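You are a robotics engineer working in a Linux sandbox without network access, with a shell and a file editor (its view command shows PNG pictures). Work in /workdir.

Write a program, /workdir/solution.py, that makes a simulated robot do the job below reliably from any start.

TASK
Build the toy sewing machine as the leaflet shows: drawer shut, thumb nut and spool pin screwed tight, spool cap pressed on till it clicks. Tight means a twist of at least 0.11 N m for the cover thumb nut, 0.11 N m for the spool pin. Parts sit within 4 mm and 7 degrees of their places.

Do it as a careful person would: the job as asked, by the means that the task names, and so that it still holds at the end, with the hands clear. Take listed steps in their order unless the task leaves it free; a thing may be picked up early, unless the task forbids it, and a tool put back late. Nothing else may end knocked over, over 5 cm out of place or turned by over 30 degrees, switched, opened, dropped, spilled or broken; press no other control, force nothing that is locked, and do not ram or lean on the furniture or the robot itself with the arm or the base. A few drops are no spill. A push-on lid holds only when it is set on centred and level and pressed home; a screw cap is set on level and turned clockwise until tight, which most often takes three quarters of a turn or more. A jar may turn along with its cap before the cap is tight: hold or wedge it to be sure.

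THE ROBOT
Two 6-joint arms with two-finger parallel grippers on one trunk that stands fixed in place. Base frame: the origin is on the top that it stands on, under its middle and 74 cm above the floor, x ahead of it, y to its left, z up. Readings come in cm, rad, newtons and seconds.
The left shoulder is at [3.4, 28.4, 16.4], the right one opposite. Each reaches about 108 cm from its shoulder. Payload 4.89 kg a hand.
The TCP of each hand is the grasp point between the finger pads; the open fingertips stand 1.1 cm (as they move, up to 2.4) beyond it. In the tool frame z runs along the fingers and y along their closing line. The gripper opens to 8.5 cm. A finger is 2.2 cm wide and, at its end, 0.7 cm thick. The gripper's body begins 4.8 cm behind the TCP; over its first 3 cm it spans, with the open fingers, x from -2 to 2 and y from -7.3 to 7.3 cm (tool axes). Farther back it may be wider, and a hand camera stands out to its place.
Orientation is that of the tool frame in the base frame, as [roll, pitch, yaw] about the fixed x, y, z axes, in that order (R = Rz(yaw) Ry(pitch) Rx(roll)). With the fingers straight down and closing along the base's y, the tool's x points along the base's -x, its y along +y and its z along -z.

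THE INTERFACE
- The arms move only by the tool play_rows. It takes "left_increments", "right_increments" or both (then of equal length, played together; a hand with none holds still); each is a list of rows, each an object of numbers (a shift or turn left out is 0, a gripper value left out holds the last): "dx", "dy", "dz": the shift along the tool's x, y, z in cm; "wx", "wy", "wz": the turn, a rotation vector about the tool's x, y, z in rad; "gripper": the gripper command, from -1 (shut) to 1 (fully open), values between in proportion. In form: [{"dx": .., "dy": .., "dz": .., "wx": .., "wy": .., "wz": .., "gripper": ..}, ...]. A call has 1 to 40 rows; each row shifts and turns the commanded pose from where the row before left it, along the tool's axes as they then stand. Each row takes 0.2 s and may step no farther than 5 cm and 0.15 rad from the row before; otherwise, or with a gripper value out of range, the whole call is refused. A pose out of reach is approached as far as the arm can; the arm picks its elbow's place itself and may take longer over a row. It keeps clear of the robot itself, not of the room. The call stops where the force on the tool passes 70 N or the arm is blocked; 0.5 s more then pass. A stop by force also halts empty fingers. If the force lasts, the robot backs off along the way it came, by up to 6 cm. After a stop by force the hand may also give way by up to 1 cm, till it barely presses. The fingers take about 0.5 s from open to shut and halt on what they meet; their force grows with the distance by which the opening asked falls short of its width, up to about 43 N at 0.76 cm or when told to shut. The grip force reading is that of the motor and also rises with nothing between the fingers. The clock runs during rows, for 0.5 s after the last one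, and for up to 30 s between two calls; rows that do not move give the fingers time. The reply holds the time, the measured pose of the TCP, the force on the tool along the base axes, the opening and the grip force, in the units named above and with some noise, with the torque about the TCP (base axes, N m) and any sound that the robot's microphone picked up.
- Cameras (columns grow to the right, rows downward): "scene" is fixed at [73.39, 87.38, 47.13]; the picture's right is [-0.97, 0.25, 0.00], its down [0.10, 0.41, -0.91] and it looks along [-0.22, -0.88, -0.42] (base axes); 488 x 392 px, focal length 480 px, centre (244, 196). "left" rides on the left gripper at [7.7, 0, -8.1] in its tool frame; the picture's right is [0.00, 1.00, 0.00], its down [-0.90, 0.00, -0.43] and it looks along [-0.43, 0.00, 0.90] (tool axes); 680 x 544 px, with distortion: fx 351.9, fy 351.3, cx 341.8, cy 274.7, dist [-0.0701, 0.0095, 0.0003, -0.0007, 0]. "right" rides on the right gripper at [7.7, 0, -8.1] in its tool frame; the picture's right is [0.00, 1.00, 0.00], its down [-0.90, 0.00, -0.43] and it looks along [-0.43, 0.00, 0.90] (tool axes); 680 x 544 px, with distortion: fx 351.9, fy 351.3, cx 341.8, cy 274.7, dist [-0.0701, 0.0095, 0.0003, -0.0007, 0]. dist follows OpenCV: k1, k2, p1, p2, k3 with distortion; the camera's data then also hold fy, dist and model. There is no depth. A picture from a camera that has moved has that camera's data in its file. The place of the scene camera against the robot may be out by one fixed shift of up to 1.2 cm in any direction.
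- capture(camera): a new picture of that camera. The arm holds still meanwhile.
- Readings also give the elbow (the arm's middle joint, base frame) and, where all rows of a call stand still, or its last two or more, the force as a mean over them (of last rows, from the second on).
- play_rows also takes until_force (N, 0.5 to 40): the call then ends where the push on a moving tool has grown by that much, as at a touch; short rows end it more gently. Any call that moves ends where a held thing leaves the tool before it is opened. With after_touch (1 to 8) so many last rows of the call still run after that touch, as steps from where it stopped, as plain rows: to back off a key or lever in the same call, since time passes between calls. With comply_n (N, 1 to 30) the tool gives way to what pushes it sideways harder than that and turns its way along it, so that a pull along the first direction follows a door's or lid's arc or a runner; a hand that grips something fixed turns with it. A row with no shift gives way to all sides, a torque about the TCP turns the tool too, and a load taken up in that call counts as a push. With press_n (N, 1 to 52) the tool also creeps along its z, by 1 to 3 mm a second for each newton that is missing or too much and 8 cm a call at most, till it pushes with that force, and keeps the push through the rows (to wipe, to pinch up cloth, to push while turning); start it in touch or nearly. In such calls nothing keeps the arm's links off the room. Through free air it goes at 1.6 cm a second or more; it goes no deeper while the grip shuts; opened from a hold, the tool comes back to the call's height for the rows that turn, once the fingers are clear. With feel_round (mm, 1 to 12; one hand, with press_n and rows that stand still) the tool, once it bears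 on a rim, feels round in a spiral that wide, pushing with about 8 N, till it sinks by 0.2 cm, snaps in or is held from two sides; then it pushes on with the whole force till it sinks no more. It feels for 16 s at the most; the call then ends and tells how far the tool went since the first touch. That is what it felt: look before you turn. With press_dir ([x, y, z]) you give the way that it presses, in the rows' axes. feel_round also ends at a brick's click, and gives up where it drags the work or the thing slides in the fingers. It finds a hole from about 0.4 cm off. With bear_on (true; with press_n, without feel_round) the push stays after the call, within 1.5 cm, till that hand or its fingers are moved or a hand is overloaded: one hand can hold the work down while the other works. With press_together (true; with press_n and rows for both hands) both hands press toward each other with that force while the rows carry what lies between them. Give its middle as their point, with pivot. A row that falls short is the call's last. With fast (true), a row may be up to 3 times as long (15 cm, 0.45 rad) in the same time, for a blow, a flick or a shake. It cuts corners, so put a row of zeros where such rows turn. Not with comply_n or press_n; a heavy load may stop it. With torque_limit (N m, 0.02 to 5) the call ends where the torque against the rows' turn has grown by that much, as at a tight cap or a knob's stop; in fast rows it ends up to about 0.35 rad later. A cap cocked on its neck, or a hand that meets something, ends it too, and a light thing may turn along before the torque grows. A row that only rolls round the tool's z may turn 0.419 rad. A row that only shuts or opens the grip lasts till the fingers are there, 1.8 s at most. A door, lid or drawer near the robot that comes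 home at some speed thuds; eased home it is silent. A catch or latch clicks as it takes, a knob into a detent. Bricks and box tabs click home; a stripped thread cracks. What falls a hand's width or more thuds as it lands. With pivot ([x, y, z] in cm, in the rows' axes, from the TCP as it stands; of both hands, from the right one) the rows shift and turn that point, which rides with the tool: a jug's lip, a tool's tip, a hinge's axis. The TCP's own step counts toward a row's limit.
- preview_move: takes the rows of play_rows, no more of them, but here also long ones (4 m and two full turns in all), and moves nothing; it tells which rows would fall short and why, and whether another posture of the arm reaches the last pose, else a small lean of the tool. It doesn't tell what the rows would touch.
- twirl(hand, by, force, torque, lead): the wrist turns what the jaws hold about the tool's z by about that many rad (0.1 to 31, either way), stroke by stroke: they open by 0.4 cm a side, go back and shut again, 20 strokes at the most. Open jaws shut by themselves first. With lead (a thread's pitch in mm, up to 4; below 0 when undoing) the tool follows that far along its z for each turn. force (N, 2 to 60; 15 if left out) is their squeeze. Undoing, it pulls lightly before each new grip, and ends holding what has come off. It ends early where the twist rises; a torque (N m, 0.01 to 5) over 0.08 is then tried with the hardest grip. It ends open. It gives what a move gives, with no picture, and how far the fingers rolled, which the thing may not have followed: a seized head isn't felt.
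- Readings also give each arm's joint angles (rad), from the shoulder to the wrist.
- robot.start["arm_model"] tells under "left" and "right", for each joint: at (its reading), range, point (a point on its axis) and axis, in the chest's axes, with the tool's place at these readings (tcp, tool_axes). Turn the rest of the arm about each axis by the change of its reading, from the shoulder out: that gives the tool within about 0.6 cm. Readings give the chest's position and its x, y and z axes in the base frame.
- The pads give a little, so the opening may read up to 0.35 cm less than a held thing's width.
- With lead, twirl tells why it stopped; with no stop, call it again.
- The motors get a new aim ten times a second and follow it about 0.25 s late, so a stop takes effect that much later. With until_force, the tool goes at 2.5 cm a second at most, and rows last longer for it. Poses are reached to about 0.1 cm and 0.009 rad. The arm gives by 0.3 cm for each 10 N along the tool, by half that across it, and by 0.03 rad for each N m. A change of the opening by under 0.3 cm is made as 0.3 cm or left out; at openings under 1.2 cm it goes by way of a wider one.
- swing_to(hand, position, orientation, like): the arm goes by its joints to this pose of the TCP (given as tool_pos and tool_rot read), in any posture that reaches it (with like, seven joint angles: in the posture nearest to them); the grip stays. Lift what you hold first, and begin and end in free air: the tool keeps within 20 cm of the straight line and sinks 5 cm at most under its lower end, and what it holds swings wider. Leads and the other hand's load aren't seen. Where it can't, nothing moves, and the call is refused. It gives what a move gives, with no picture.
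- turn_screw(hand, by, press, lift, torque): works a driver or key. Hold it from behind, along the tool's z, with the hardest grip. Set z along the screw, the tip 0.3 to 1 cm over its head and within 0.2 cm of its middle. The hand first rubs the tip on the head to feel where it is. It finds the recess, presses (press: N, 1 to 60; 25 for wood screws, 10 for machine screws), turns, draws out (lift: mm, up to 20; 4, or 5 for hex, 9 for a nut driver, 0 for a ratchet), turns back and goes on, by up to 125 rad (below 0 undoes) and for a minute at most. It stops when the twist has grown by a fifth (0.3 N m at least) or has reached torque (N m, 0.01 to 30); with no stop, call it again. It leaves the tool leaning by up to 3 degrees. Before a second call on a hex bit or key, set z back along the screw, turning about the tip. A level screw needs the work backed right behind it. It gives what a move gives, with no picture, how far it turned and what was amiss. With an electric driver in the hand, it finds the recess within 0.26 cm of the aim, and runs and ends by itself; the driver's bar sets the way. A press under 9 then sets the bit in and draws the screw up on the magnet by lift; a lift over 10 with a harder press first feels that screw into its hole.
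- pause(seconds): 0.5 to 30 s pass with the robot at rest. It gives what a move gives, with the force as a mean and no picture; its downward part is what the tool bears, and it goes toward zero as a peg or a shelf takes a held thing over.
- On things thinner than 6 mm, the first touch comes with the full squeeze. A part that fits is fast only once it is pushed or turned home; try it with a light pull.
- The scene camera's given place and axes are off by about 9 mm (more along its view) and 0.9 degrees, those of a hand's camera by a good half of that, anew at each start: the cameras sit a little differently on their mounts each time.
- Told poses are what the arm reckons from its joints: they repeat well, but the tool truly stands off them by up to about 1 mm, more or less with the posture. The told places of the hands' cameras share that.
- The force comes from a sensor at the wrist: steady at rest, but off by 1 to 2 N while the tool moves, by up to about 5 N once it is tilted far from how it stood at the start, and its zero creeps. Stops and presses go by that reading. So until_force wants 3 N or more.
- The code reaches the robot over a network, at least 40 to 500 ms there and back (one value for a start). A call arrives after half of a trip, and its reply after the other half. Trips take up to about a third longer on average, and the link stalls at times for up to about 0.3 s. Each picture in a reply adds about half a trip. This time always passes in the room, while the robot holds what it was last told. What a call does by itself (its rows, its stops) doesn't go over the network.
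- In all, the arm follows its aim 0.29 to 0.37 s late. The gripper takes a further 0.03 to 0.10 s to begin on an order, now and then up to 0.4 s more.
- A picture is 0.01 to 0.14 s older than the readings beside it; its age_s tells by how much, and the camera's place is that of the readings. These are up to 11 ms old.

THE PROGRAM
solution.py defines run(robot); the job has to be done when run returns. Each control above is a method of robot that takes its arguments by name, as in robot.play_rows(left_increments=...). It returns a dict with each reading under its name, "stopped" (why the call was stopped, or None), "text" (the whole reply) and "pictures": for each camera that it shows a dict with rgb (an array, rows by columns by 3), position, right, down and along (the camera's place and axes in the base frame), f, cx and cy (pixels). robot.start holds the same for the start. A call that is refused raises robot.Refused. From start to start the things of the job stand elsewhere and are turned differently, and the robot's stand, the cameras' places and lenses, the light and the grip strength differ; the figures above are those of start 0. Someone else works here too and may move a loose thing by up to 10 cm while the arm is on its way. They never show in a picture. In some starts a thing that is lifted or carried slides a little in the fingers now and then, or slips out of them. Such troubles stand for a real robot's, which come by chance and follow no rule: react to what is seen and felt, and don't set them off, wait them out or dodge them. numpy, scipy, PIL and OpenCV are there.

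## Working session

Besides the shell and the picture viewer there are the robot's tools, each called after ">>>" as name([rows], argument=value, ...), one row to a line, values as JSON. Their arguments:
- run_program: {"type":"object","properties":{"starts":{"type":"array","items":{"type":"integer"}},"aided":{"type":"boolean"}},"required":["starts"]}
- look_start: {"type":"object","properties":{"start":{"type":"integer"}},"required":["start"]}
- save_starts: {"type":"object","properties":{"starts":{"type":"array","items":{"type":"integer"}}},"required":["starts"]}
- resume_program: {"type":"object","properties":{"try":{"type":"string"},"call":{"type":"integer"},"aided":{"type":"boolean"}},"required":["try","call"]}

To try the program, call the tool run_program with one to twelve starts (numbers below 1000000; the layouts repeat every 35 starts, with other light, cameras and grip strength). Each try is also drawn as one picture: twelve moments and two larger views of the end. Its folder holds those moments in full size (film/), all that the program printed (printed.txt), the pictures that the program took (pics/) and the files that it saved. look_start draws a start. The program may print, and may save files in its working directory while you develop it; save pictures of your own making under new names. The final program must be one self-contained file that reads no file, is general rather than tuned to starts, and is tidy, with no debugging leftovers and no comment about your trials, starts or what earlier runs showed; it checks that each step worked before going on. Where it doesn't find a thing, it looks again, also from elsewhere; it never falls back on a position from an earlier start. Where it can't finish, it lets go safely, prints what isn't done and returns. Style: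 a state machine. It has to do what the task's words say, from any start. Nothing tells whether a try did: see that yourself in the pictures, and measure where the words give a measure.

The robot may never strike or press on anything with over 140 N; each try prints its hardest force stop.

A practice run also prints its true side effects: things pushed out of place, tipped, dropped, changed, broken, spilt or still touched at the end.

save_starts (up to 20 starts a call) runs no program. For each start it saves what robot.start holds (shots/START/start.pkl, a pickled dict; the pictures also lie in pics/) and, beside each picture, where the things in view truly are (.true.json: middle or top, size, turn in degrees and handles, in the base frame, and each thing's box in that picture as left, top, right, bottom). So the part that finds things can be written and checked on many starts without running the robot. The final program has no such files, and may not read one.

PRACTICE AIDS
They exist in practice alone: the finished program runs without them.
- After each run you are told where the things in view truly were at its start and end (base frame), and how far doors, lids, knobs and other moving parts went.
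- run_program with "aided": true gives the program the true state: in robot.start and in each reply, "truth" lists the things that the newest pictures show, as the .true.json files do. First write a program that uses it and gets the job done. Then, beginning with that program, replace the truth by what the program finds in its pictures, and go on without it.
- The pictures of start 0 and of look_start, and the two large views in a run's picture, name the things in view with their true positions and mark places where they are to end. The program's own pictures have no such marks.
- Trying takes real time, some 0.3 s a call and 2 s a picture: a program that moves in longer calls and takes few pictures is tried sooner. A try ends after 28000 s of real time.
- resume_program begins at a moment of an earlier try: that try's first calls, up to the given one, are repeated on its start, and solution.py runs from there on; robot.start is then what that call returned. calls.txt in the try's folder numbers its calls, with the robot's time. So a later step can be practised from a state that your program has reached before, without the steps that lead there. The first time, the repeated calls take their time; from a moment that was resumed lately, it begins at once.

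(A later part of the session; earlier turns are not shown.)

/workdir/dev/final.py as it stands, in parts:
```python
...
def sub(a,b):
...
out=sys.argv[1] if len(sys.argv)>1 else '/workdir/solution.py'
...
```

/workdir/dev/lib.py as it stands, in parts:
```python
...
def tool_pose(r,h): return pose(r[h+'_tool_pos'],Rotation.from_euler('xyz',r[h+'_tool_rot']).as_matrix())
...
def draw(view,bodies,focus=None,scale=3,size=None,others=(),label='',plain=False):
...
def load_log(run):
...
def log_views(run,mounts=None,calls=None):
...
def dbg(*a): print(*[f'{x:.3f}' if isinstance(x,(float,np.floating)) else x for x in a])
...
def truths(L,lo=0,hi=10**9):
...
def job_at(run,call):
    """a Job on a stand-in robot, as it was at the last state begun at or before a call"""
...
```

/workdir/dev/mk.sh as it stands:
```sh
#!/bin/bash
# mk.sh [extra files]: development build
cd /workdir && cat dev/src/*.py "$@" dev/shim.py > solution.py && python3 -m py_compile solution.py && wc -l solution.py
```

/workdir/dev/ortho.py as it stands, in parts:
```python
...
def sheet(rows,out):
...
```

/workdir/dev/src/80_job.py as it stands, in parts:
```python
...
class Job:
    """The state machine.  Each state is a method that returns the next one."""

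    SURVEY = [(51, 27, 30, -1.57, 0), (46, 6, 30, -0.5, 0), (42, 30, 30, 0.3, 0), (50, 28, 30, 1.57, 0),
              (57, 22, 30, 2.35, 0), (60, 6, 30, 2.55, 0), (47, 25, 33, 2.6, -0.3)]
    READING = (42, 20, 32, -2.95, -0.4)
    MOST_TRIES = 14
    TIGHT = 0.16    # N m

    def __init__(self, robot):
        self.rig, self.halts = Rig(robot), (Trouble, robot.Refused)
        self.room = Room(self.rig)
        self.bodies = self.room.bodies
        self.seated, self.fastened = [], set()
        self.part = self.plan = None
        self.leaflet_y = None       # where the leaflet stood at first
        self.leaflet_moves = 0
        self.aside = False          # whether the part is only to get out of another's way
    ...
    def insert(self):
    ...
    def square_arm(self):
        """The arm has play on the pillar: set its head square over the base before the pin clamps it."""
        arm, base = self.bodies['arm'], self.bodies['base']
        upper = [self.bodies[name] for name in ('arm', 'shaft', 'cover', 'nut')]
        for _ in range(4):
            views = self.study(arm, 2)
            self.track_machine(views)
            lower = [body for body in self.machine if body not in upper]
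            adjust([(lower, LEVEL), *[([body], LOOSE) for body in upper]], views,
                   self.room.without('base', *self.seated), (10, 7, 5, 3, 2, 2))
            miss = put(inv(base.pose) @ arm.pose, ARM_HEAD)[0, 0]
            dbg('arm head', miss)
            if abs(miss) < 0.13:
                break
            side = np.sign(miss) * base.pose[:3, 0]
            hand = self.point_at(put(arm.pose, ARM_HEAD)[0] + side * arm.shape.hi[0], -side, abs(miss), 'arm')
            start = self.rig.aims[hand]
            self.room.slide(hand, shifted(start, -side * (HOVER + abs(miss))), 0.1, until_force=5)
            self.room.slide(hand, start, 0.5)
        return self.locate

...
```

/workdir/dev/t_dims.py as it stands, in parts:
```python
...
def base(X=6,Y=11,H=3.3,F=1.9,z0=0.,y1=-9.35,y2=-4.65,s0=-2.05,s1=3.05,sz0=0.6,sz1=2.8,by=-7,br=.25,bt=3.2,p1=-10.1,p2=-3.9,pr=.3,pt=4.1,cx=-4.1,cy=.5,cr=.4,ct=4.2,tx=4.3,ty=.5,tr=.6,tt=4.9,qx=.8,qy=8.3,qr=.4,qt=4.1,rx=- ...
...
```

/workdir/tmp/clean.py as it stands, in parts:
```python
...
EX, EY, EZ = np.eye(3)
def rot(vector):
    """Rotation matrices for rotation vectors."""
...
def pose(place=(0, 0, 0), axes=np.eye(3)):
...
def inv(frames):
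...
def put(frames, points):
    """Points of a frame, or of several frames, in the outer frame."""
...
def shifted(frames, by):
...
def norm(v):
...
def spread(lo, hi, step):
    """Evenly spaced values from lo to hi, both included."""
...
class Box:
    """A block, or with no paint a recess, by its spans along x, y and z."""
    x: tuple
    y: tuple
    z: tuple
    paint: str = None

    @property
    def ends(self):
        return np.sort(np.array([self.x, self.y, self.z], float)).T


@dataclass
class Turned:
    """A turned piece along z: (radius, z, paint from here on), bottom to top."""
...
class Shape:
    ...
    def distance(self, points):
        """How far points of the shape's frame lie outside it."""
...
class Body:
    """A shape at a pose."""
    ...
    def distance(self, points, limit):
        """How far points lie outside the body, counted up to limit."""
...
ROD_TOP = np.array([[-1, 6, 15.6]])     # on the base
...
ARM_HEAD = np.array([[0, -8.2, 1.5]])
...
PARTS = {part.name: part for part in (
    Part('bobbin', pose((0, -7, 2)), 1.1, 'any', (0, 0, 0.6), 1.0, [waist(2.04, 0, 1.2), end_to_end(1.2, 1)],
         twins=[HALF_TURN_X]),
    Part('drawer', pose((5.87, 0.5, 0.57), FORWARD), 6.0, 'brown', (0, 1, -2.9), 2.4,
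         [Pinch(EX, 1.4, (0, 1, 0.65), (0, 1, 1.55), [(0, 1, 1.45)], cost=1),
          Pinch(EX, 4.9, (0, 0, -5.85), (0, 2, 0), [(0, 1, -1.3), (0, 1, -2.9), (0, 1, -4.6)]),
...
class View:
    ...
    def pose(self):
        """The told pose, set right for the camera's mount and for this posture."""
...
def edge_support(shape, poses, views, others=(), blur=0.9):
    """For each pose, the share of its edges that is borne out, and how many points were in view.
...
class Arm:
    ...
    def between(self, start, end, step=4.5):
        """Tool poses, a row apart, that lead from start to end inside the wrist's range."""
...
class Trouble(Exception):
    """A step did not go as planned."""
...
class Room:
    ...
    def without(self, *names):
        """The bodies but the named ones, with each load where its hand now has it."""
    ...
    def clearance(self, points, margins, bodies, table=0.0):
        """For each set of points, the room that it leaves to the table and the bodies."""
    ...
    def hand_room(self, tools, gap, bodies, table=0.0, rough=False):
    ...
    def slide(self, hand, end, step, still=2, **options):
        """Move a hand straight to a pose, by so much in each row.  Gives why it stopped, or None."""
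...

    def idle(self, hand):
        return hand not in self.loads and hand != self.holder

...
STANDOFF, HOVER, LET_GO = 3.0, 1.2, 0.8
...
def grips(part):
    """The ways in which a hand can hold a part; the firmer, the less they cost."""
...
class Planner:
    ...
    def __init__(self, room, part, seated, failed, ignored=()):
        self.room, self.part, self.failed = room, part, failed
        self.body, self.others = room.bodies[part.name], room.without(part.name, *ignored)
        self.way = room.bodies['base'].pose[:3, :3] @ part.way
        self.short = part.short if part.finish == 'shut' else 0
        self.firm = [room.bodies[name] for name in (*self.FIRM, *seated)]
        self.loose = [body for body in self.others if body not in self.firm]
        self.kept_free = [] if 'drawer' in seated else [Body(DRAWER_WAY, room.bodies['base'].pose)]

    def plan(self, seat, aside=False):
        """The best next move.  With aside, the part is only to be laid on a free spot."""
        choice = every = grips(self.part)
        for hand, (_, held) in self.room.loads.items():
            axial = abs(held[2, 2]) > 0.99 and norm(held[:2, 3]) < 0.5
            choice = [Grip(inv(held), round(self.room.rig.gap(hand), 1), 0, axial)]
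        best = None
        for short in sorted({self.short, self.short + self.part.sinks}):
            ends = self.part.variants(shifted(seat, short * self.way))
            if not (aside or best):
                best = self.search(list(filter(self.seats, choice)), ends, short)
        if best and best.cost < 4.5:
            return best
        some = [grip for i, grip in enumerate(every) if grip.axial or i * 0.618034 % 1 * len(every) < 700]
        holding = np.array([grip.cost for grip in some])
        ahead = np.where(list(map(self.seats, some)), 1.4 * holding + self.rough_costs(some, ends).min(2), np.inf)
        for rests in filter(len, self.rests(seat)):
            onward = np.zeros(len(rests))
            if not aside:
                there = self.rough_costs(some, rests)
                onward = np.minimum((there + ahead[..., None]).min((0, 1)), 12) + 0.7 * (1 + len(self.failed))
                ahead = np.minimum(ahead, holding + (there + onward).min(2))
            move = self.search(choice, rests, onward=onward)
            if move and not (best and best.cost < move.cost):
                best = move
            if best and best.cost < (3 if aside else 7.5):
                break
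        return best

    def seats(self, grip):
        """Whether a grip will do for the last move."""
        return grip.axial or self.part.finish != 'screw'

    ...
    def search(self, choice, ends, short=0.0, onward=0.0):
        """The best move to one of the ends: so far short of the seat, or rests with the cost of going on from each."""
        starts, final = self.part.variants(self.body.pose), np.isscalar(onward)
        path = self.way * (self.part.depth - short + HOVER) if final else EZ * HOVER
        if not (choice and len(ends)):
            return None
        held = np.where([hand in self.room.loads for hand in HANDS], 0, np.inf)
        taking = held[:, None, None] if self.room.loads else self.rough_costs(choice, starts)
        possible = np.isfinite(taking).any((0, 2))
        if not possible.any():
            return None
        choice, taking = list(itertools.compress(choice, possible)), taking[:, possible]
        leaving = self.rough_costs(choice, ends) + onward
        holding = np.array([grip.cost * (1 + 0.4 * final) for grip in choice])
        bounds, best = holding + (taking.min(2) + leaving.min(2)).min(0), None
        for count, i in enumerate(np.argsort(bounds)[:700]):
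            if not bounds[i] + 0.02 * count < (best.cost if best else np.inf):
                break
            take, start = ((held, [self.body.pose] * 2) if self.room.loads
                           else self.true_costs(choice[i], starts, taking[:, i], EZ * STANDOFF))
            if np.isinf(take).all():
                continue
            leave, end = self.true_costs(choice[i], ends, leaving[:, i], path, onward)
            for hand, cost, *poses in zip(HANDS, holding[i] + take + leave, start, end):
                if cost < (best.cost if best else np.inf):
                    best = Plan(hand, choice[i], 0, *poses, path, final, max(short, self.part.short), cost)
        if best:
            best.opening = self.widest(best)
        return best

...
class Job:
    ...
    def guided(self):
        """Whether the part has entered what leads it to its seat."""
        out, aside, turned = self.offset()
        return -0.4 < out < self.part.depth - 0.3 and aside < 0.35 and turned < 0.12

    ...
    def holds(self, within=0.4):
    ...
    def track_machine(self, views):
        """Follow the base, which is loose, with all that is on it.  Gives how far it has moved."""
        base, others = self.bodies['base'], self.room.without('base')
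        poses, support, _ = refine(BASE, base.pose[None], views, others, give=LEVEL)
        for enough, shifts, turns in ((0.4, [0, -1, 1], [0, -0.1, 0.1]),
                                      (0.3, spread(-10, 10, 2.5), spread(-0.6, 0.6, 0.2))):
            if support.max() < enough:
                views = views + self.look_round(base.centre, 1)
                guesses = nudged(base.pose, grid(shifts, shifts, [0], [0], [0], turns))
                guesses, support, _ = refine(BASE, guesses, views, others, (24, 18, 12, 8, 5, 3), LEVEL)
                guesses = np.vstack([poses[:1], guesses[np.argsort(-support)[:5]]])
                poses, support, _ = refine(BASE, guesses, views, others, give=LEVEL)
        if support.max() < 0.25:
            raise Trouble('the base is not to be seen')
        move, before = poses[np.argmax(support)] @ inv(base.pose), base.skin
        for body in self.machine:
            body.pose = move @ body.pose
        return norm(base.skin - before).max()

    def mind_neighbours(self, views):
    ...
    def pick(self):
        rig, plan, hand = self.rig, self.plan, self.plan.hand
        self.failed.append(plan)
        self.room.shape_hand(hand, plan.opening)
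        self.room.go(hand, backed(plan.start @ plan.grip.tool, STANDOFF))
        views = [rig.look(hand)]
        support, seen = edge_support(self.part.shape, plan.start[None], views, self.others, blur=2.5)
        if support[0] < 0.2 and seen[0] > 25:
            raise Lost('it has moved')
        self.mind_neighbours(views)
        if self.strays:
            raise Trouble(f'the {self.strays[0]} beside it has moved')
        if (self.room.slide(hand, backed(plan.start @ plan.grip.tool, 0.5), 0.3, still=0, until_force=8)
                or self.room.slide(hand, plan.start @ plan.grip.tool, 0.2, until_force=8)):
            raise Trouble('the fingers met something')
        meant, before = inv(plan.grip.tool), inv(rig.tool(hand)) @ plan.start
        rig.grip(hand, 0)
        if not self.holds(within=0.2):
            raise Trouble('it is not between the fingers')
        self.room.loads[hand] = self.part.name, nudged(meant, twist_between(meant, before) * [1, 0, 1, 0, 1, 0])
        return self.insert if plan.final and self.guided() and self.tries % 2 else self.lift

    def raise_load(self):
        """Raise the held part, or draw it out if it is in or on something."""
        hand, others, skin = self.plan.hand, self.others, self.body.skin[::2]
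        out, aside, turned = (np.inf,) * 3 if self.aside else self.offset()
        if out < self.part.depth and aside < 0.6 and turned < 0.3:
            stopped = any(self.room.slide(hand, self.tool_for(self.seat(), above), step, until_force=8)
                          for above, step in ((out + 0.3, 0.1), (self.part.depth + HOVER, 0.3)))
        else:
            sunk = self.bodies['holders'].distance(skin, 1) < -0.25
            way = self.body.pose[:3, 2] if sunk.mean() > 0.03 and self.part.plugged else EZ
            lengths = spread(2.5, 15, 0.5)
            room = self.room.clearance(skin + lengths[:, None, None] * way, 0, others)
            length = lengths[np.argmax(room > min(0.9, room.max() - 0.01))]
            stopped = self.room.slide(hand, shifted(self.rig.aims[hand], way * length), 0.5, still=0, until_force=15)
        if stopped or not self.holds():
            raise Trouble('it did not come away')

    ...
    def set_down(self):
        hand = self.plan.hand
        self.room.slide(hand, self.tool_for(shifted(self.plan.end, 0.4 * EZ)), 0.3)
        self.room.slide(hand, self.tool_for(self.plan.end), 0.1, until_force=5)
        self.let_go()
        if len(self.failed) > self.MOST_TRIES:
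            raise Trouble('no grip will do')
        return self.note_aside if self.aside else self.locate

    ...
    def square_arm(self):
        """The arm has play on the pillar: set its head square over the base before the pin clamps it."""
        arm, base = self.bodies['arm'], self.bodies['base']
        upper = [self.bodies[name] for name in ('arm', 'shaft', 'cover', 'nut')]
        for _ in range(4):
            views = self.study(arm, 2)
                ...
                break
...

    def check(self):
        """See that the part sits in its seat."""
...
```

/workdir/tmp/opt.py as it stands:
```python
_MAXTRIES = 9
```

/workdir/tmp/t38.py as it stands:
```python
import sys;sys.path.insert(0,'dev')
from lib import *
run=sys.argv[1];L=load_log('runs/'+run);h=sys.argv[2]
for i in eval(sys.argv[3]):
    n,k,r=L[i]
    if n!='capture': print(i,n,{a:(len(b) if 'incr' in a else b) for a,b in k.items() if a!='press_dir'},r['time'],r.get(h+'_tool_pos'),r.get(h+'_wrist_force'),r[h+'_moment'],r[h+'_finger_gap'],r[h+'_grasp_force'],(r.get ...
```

View /workdir/runs/028_start7/film.png

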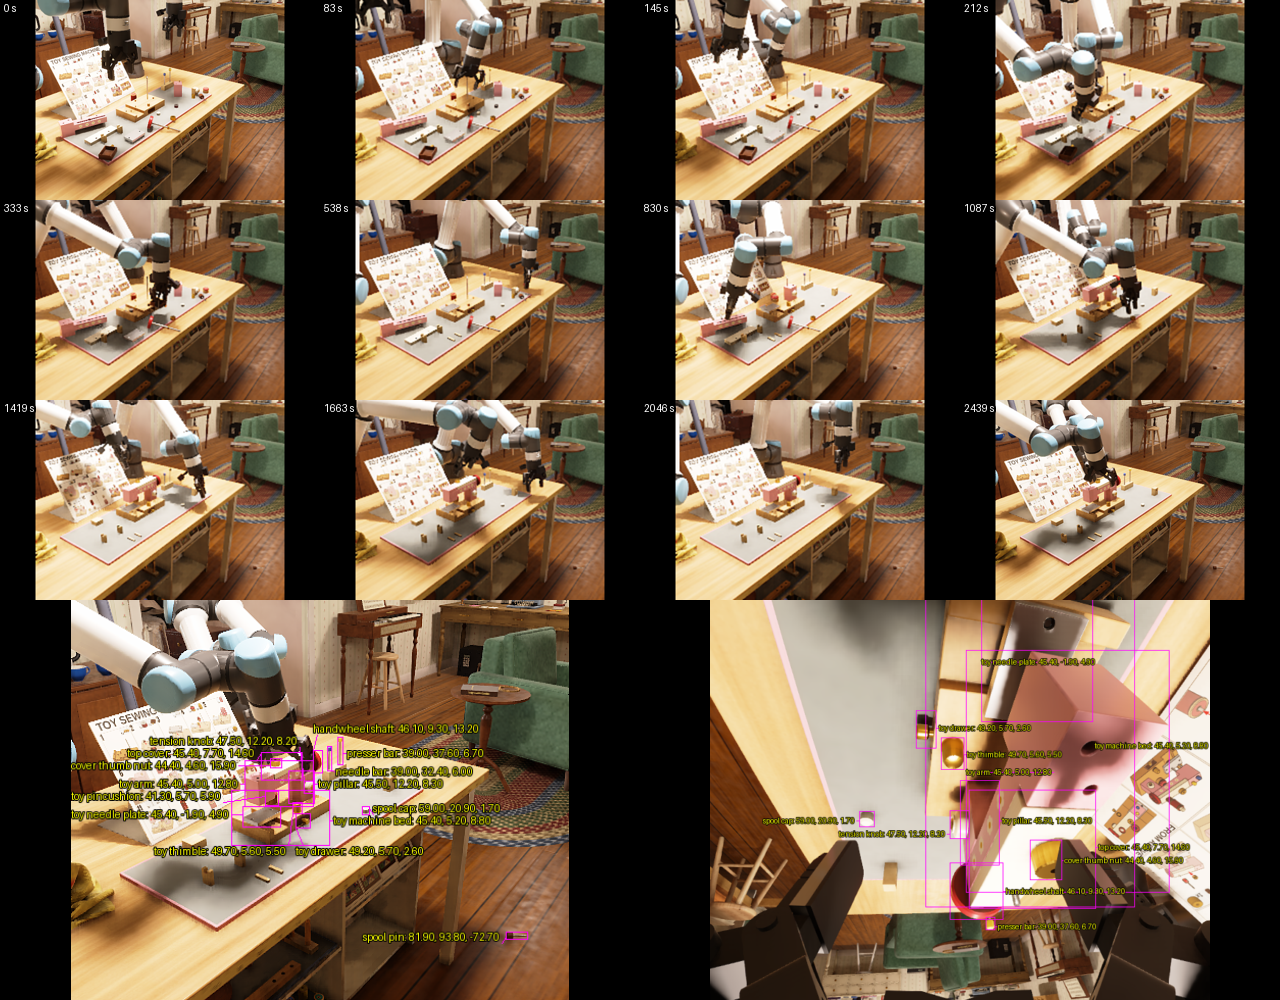

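```bash
cd /workdir && dev/nt.sh 028_start7 'knob locate' 'arm locate' | cut -c1-200; python3 tmp/t38.py 028_start7 left "range(296,308)"; cat > tmp/t53.py <<'EOF'
import sys;sys.path.insert(0,'dev')
from t_plan import *
run='028_start7'
j=job_at(run,300)
L,V,m=log_views('runs/'+run,j.rig.mounts,range(292,304))
ims=[draw(v,[j.bodies[n] for n in('pin','knob')],scale=0.9,label=str(v.call)) for v in V]
sheet(ims,2)
for i in range(294,307):
    t=truths(L,i,i+1).get('pin');print(i,L[i][0],L[i][2].get('time'),t and (t['centre'],t['yaw']))
    if 'left_tool_pos' in L[i][2]:
        T=tool_pose(L[i][2],'left');g=L[i][2]['left_finger_gap'];print('   room',j.room.hand_room(T[None],g,[j.bodies['pin']],-9),j.room.hand_room(T[None],g,[j.bodies['mat']],-9))
print(j.bodies['pin'].pose,j.bodies['pin'].centre)
EOF
python3 tmp/t53.py
```

```text
[291] == knob locate
[297] located .42 .07 .10 [57.52 36.50 3.99 ] tilt 91.10
[297] neighbour pin 1 .39
[297] plan left True 3.70 1.44 2.80 4.80 [-.96 -.00 .27 -.27 -.00 -.96] [-.96 .00 .26 -.26 .00 -.96]
[300] before pick [.64] [84.] 4.81
[300] neighbour cap 1 .58
[303] gripped 2.75 [-.05 .15 1.15] 33.10
[304] >> {'until_force': 15} heard: thud, thud F [-.4, .5, 1.1] gap 2.75
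[311] machine .53 [-.03 -.01 -. ]
[311] held [.33 .33 .33] 3
[311] aligned: in tool [ .04 -.08 -.01 -.00 .01 .00]
[311] == knob steady
[315] steadied [[-4.40 -6.01 4.38 ]] [-2.45 -2.42 13.79]
[316] advance 2.20 [2.20 .03 .00] [-.06 .1 .29]
[317] advance 1.80 [1.77 .01 .00] [ .81 .57 -.01]
[318] advance .90 [.90 .03 .00] [-.3 .42 .1 ]
[319] advance 0 [-.02 .02 .00] [.16 .27 .24]
[327] machine .61 [ .06 .03 -.00]
[327] check [.33 .37 .37] -.00 .04 .00
296 play_rows {'left_increments': 6} 742.3 [52.02, 41.51, 9.46] [0.3, 0.5, -0.1] [-0.07, 0.04, 0.02] 5.8 0.0 
298 play_rows {'left_increments': 3} 745.3 [52.02, 41.51, 9.45] [0.5, 0.6, 0.0] [-0.09, 0.06, 0.03] 4.81 0.1 
299 play_rows {'left_increments': 20} 750.1 [60.17, 36.52, 8.42] [-0.5, 0.5, 0.5] [-0.07, -0.09, 0.03] 4.81 0.1 
301 play_rows {'left_increments': 9, 'until_force': 8} 752.8 [59.46, 36.52, 6.05] [-0.1, 0.7, 0.4] [-0.1, -0.04, 0.04] 4.81 0.0 
302 play_rows {'left_increments': 5, 'until_force': 8} 754.5 [59.35, 36.54, 5.55] [0.0, 0.2, 0.7] [-0.03, -0.05, 0.01] 4.81 0.1 
303 play_rows {'left_increments': 3} 756.0 [59.35, 36.54, 5.57] [0.0, 0.3, 1.1] [-0.04, -0.05, 0.02] 2.75 33.1 
304 play_rows {'left_increments': 13, 'until_force': 15} 759.3 [65.84, 36.58, 5.41] [-0.4, 0.5, 1.1] [-0.09, -0.11, 0.01] 2.75 32.6 
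305 play_rows {'left_increments': 24} 765.0 [51.96, 12.08, 9.71] [0.2, 0.4, 0.1] [-0.06, 0.02, 0.03] 2.75 32.5 
307 play_rows {'right_increments': 29} 771.8 [51.97, 12.09, 9.71] [0.2, 0.6, 0.3] [-0.09, 0.0, 0.04] 2.75 32.3 
294 play_rows 740.0 ([63.9, 32.9, 2.2], -126.0)
   room [2.] [2.]
295 capture None ([63.9, 32.9, 2.2], -126.0)
296 play_rows 742.3 ([63.9, 32.9, 2.2], -126.0)
   room [2.] [2.]
297 capture None ([63.9, 32.9, 2.2], -126.0)
298 play_rows 745.3 ([63.9, 32.9, 2.2], -126.0)
   room [2.] [2.]
299 play_rows 750.1 ([63.9, 32.9, 2.2], -126.0)
   room [2.] [2.]
300 capture None ([63.9, 32.9, 2.2], -126.0)
301 play_rows 752.8 ([63.9, 32.9, 2.2], -126.0)
   room [0.859] [2.]
302 play_rows 754.5 ([63.9, 32.9, 2.2], -126.0)
   room [0.624] [2.]
303 play_rows 756.0 ([63.9, 32.9, 2.2], -126.0)
   room [0.621] [1.961]
304 play_rows 759.3 ([89.6, 81.0, -72.2], 140.0)
   room [1.119] [2.]
305 play_rows 765.0 ([81.9, 93.8, -72.7], -62.0)
   room [2.] [2.]
306 capture None ([81.9, 93.8, -72.7], -62.0)
[[ 0.572 -0.007  0.82  60.892]
 [ 0.82  -0.027 -0.572 35.064]
 [ 0.026  1.    -0.01   2.126]
 [ 0.     0.     0.     1.   ]] [63.919 32.954  2.089]
```

View /workdir/tmp/a.png

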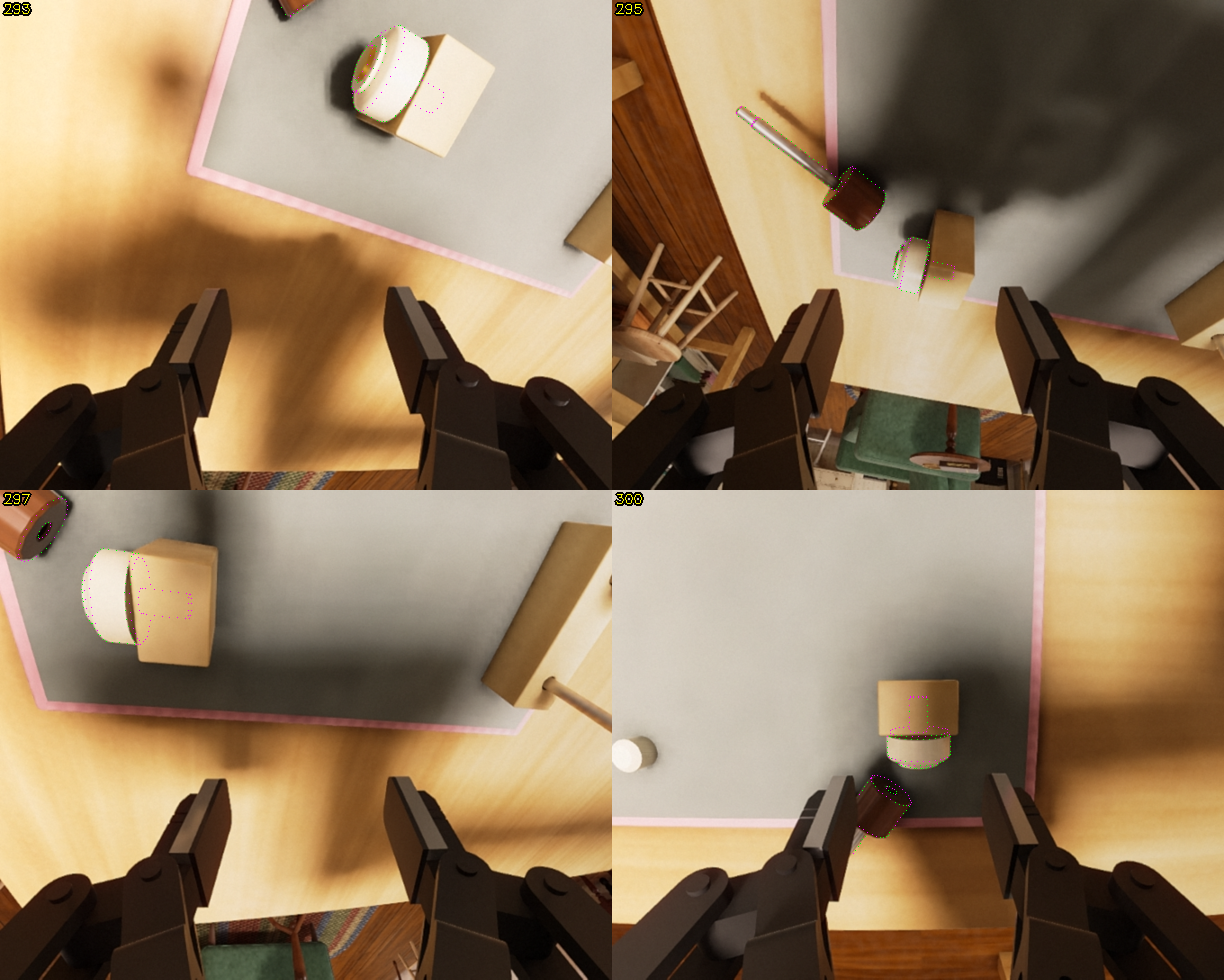

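```bash
cd /workdir && python3 - <<'EOF'
from dev.ed import *
sub(60,"""    def idle(self, hand):""","""    def way_out(self, part):
        \"\"\"The shifts that free a part: out of its holder if it is plugged in there, then upward.\"\"\"
        body, holders = self.bodies[part.name], self.bodies['holders']
        skin, shifts = body.skin[::2], []
        legs = [(EZ, 2.5, 0.9, self.without(part.name))]
        if part.plugged and (holders.distance(skin, 1) < -0.25).mean() > 0.03:
            legs.insert(0, (body.pose[:3, 2], 1, 0.4, [holders]))
        for way, least, wanted, bodies in legs:
            lengths = spread(least, 15, 0.25)
            room = self.clearance(skin + sum(shifts) + lengths[:, None, None] * way, 0, bodies)
            shifts.append(way * lengths[np.argmax(room > min(wanted, room.max() - 0.01))])
        return shifts

    def idle(self, hand):""")
between(80,"""            sunk = self.bodies['holders']""","""        if stopped or not self.holds():
            raise Trouble('it did not come away')""","""            stopped = any(self.room.slide(hand, shifted(self.rig.aims[hand], shift), 0.5, still=0, until_force=15)
                          for shift in self.room.way_out(self.part))
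""")
sub(80,"hand, others, skin = self.plan.hand, self.others, self.body.skin[::2]","hand = self.plan.hand")
sub(70,"""        choice = every = grips(self.part)
""","""        if self.pinned():
            return None
        choice = every = grips(self.part)
""")
sub(70,"""        self.kept_free =""","""        self.way_out = room.way_out(part)
        self.kept_free =""")
sub(70,"""    def seats(self, grip):""","""    def pinned(self):
        \"\"\"Whether the part would push a loose thing on its way out.\"\"\"
        corners = np.cumsum([np.zeros(3), *self.way_out], 0)
        shifts = np.linspace(corners[:-1], corners[1:], 12).reshape(-1, 1, 3)
        room = self.room.clearance(self.body.skin + shifts, 0, self.loose, -9)
        return not self.room.loads and room.min() < min(room[0] - 0.2, 0.25)

    def seats(self, grip):""")
sub(70,"taking[:, i], EZ * STANDOFF))","taking[:, i], self.way_out[0]))")
sub(80,"""        return -0.4 < out < self.part.depth - 0.3 and aside < 0.35 and turned < 0.12""",
"""        play = 1.0 if self.part.finish == 'screw' else 0.35
        return -0.4 < out < self.part.depth - 0.3 and aside < play and turned < 0.12""")
sub(80,"""        return self.insert if plan.final and self.guided() and self.tries % 2 else self.lift""",
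"""        guided = not self.aside and self.guided()
        if guided and self.part.finish == 'screw':
            return self.screw
        return self.insert if guided and plan.final and self.tries % 2 else self.lift""")
sub(80,"""        return norm(base.skin - before).max()
""","""        self.track_arm(views)
        return norm(base.skin - before).max()

    def track_arm(self, views):
        \"\"\"Follow the arm, which can swing round the rod until it is clamped, with all that is on it.\"\"\"
        pivot, angles = pose(put(self.bodies['base'].pose, ROD_TOP)[0]), spread(-0.12, 0.12, 0.006)
        swings = pivot @ pose(axes=rot(angles[:, None] * EZ)) @ inv(pivot)
        borne = -20 * np.abs(angles)
        for body in self.upper:
            others = [each for each in self.room.without() if each is not body]
            borne += np.prod(edge_support(body.shape, swings @ body.pose, views, others, blur=2), 0)
        dbg('swing', angles[np.argmax(borne)], borne.max(), borne[len(angles) // 2])
        for body in self.upper:
            body.pose = swings[np.argmax(borne)] @ body.pose
""")
sub(80,"""    @property
    def way(self):""","""    @property
    def upper(self):
        \"\"\"The arm and the parts that are on it.\"\"\"
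        return [self.bodies[name] for name in self.seated if 'arm' in (name, PARTS[name].host)]

    @property
    def way(self):""")
sub(80,"""        arm, base = self.bodies['arm'], self.bodies['base']
        upper = [self.bodies[name] for name in ('arm', 'shaft', 'cover', 'nut')]
""","""        arm, base, upper = self.bodies['arm'], self.bodies['base'], self.upper
""")
EOF
python3 dev/final.py tmp/clean.py; dev/mk.sh tmp/opt.py
cat > tmp/t54.py <<'EOF'
import sys;sys.path.insert(0,'dev')
from t_plan import *
import lib
for run in sys.argv[1:]:
  K=[(c,d) for c,t,d in pickle.load(open(f'runs/{run}/kept.pkl','rb')) if t=='state']
  for (c,d),(c2,_) in zip(K,K[1:]):
    if d['state']=='check' and d['part'] in('shaft','cover','nut','pin','needle bar'):
        j=job_at(run,c);L,V,m=log_views('runs/'+run,j.rig.mounts,range(c,c2+1))
        j.study=lambda *a:V[:2];j.look_round=lambda *a:V[2:]
        print(run,d['part'],end=': ');t=time.time()
        lib.dbg=lambda *a:print(*[np.round(x,3) if not isinstance(x,str) else x for x in a],end=' | ') if a[0]!='machine' else 0
        try:j.check()
        except Trouble as e:print(e,end='')
        print(round(time.time()-t,1))
EOF
python3 tmp/t54.py 028_start11 028_start7 028_start22 028_start21 027_start4 027_start5;  grep -h "arm head" runs/02[478]*/notes.txt | awk '{printf "%s ",$NF}'
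```

```text
unused in adjust {'value'}
2596 lines
2689 solution.py
028_start11 shaft: swing 0.0 318.389 318.389 | check [0.594 0.595 0.595] 0.021 0.033 0.001 | 0.8
028_start11 cover: swing 0.0 297.63 297.63 | check [0.55  0.576 0.551] 0.078 0.028 0.006 | 0.8
028_start11 nut: swing -0.042 294.912 135.657 | check [0.544 0.552 0.541] 0.004 0.022 0.0 | 0.7
028_start7 shaft: swing 0.0 347.538 347.538 | check [0.683 0.681 0.677] 0.02 0.027 0.0 | 0.7
028_start7 cover: swing -0.006 278.797 246.261 | check [0.517 0.604 0.604] -0.085 0.014 0.006 | 0.7
028_start7 nut: swing -0.018 271.514 175.505 | check [0.627 0.624 0.642] -0.003 0.021 0.001 | 0.7
028_start22 shaft: swing 0.0 235.402 235.402 | check [0.608 0.615 0.606] 0.006 0.056 0.0 | 0.6
028_start22 cover: swing 0.0 360.587 360.587 | check [0.611 0.622 0.622] -0.011 0.04 0.004 | 0.8
028_start22 nut: swing -0.006 478.317 449.607 | check [0.58  0.587 0.574] 0.008 0.016 0.001 | 2.1
028_start22 pin: swing -0.006 273.578 254.161 | check [0.499 0.503 0.507] 0.018 0.017 0.001 | 0.8
028_start22 needle bar: swing 0.0 156.955 156.955 | check [0.445 0.466 0.476] -0.055 0.034 0.001 | 0.7
028_start21 shaft: swing 0.0 322.098 322.098 | check [0.589 0.61  0.608] 0.002 0.046 0.001 | 0.7
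028_start21 cover: swing 0.006 281.193 262.953 | check [0.534 0.517 0.536] -0.036 0.027 0.005 | 0.8
028_start21 nut: swing -0.018 221.62 167.477 | check [0.6   0.62  0.601] -0.014 0.028 0.001 | 0.7
028_start21 pin: swing -0.006 276.764 264.683 | check [0.495 0.479 0.497] 0.007 0.006 0.001 | 0.8
028_start21 needle bar: swing 0.0 147.859 147.859 | check [0.44  0.463 0.458] -0.043 0.033 0.0 | 0.7
027_start4 shaft: swing 0.0 305.54 305.54 | check [0.655 0.658 0.651] -0.012 0.02 0.001 | 0.7
027_start4 cover: swing -0.006 302.329 291.825 | check [0.636 0.655 0.655] -0.045 0.042 0.004 | 0.7
027_start4 nut: swing -0.024 415.213 261.772 | check [0.541 0.537 0.561] 0.041 0.012 0.001 | 0.7
027_start4 pin: swing -0.012 449.563 382.391 | check [0.483 0.473 0.489] 0.05 0.042 0.002 | 0.9
027_start4 needle bar: swing 0.0 154.352 154.352 | check [0.451 0.476 0.459] -0.059 0.016 0.002 | 0.7
027_start5 shaft: swing -0.018 82.604 80.353 | check [0.429 0.483 0.487] -0.007 0.043 0.002 | 0.4
027_start5 cover: swing 0.006 232.76 223.347 | check [0.578 0.591 0.559] -0.026 0.039 0.008 | 0.7
027_start5 nut: swing 0.012 400.495 231.347 | check [0.567 0.568 0.575] 0.008 0.002 0.001 | 2.1
027_start5 pin: swing -0.012 397.739 362.154 | check [0.36  0.361 0.367] 0.061 0.013 0.004 | 0.9
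027_start5 needle bar: swing 0.0 178.862 178.862 | check [0.295 0.35  0.348] -0.057 0.038 0.002 | 1.1
-0.502 -0.066 -0.384 -0.064 -0.297 0.067 -0.352 0.114 -0.272 0.030 0.040 -0.390 0.043 -0.352 0.007 -0.278 -0.007 -0.036 -0.342 -0.290 -0.085 -0.064 -0.068 -0.080 -0.079 -0.057 -0.069 -0.063 -0.076 
```

```bash
cd /workdir && python3 dev/t_plan.py "*range(24)," 2>&1 | cut -c1-330
```

```text
{'bobbin': 1744, 'drawer': 4800, 'plate': 4144, 'pincushion': 916, 'thimble': 1778, 'pillar': 4718, 'knob': 783, 'arm': 3209, 'shaft': 1741, 'cover': 4754, 'nut': 1764, 'pin': 1578, 'needle bar': 1934, 'presser bar': 1907, 'spool': 1700, 'cap': 1744} 9.56575632095337
0 L4.8>0.3: | ASIDE pincushion 1.1 | ASIDE cap 1.6 | thimble l c5.4 g1.8 43/45 [24s]
1 L-8.4>0.1: [19s]
2 L1.1: [16s]
3 L1.0>0.0: | pin l REST c5.8 g1.3 45/45 [23s]
4 L9.6>0.6: | ASIDE cap 1.5 [17s]
5 L-5.0>0.7: | ASIDE cap 1.6 [30s]
6 L2.9>-0.1: | thimble l c5.0 g1.6 58/30 [17s]
7 L0.4>-0.6: | ASIDE cap 1.6 [19s]
8 L5.1>0.1: [16s]
9 L11.5>0.8: | ASIDE pillar 0.4 | ASIDE cap 1.5 | pin l REST c6.0 g1.1 30/60 [23s]
10 L-6.9>0.1: | ASIDE cap 1.6 | thimble l REST c8.3 g1.1 2/0 | thimble l c4.7 g1.5 30/60 [27s]
11 L-2.6: | ASIDE cap 1.6 [18s]
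12 L-5.6>-2.1: | bobbin l REST c9.7 g1.5 15/0 | bobbin l c6.9 g2.3 60/30 | thimble l c6.2 g1.4 13/75 [32s]
13 L2.9>-0.4: | ASIDE shaft 1.0 | ASIDE cap 1.5 | NONE plate [23s]
14 L0.2: | ASIDE cap 1.5 | pin l REST c5.7 g1.3 45/45 [20s]
15 L6.7>0.4: | ASIDE cap 1.5 [17s]
16 L4.2>0.2: | bobbin l c6.2 g2.0 12/45 [20s]
17 L1.0: | ASIDE cap 1.5 [17s]
18 L-2.0>-0.7: | ASIDE pillar 0.4 | thimble l c5.2 g1.5 30/60 [25s]
19 L10.1>2.3: | ASIDE cap 1.5 | thimble l c4.5 g1.6 54/30 | pin l REST c5.8 g1.1 30/60 [22s]
20 L5.4>1.7: [16s]
21 L9.0>3.3: | ASIDE pillar 0.4 [24s]
22 L-2.7: | ASIDE cap 1.6 [18s]
23 L0.5>-0.5: | ASIDE pincushion 1.1 [20s]
```

```bash
cd /workdir && cat > dev/end.py <<'EOF'
"""true misses at the end, in the base's frame"""
import sys;sys.path.insert(0,'dev')
from lib import *
for run in sys.argv[1:]:
    run=os.path.basename(run);L=load_log('runs/'+run);j=job_at(run,len(L)-1)
    if len(j.seated)<15: continue
    T=truths(L);B=j.bodies['base'].pose
    m={n:(np.array(T[n]['centre'])-Body(p.shape,B@p.seat).centre)@B[:3,:3] for n,p in PARTS.items() if n in T}
    K=[d for c,t,d in pickle.load(open(f'runs/{run}/kept.pkl','rb')) if t=='state']
    head=lambda d:put(inv(d['poses']['base'])@d['poses']['arm'],ARM_HEAD)[0]-ARM_HEAD[0]
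    a=[d for d in K if d['part']=='pin' and d['state']=='locate'][-1];b=[d for d in K if d['part']=='presser bar'][0]
    print(run,'head',head(a).round(2),head(b).round(2),{n:v.round(2).tolist() for n,v in m.items() if norm(v)>0.24 and n!='bobbin'})
EOF
python3 dev/end.py runs/02[478]*
```

```text
024_start1 head [-0.07  0.01 10.01] [-0.24 -0.   10.4 ] {'needle bar': [-0.28, -0.12, -0.12], 'presser bar': [-0.27, -0.14, -0.12]}
024_start12 head [-0.06  0.01 10.02] [-0.21 -0.02 10.37] {'needle bar': [-0.22, 0.01, -0.14]}
024_start13 head [ 0.07  0.02 10.03] [-0.02  0.02 10.37] {}
027_start10 head [ 0.11  0.04 10.02] [-0.13 -0.   10.42] {}
027_start4 head [ 0.03  0.   10.02] [-0.19 -0.03 10.37] {}
027_start5 head [ 0.04  0.01 10.  ] [-0.09 -0.02 10.37] {}
028_start16 head [ 0.04  0.01 10.01] [-0.13 -0.03 10.4 ] {'needle bar': [-0.24, -0.02, -0.12]}
028_start18 head [ 0.01 -0.01 10.03] [-0.14 -0.02 10.42] {}
028_start21 head [-0.01  0.02 10.  ] [-0.18 -0.02 10.43] {'needle bar': [-0.25, 0.03, -0.16], 'presser bar': [-0.23, 0.1, -0.16]}
028_start22 head [-0.04 -0.    9.99] [-0.22 -0.01 10.43] {'presser bar': [-0.26, -0.07, -0.12]}
```

```bash
cd /workdir && python3 - <<'EOF'
from dev.ed import *
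sub(80,"""ARM_HEAD)[0, 0]
""","""ARM_HEAD)[0, 0] - self.DRAG
""")
sub(80,"if abs(miss) < 0.13:","if abs(miss) < 0.11:")
sub(80,"""    TIGHT = 0.16    # N m
""","""    TIGHT = 0.16    # N m
    DRAG = 0.14     # how far the arm's head is carried along when the pin is screwed tight
""")
EOF
dev/mk.sh tmp/opt.py
```

```text
2690 solution.py
```

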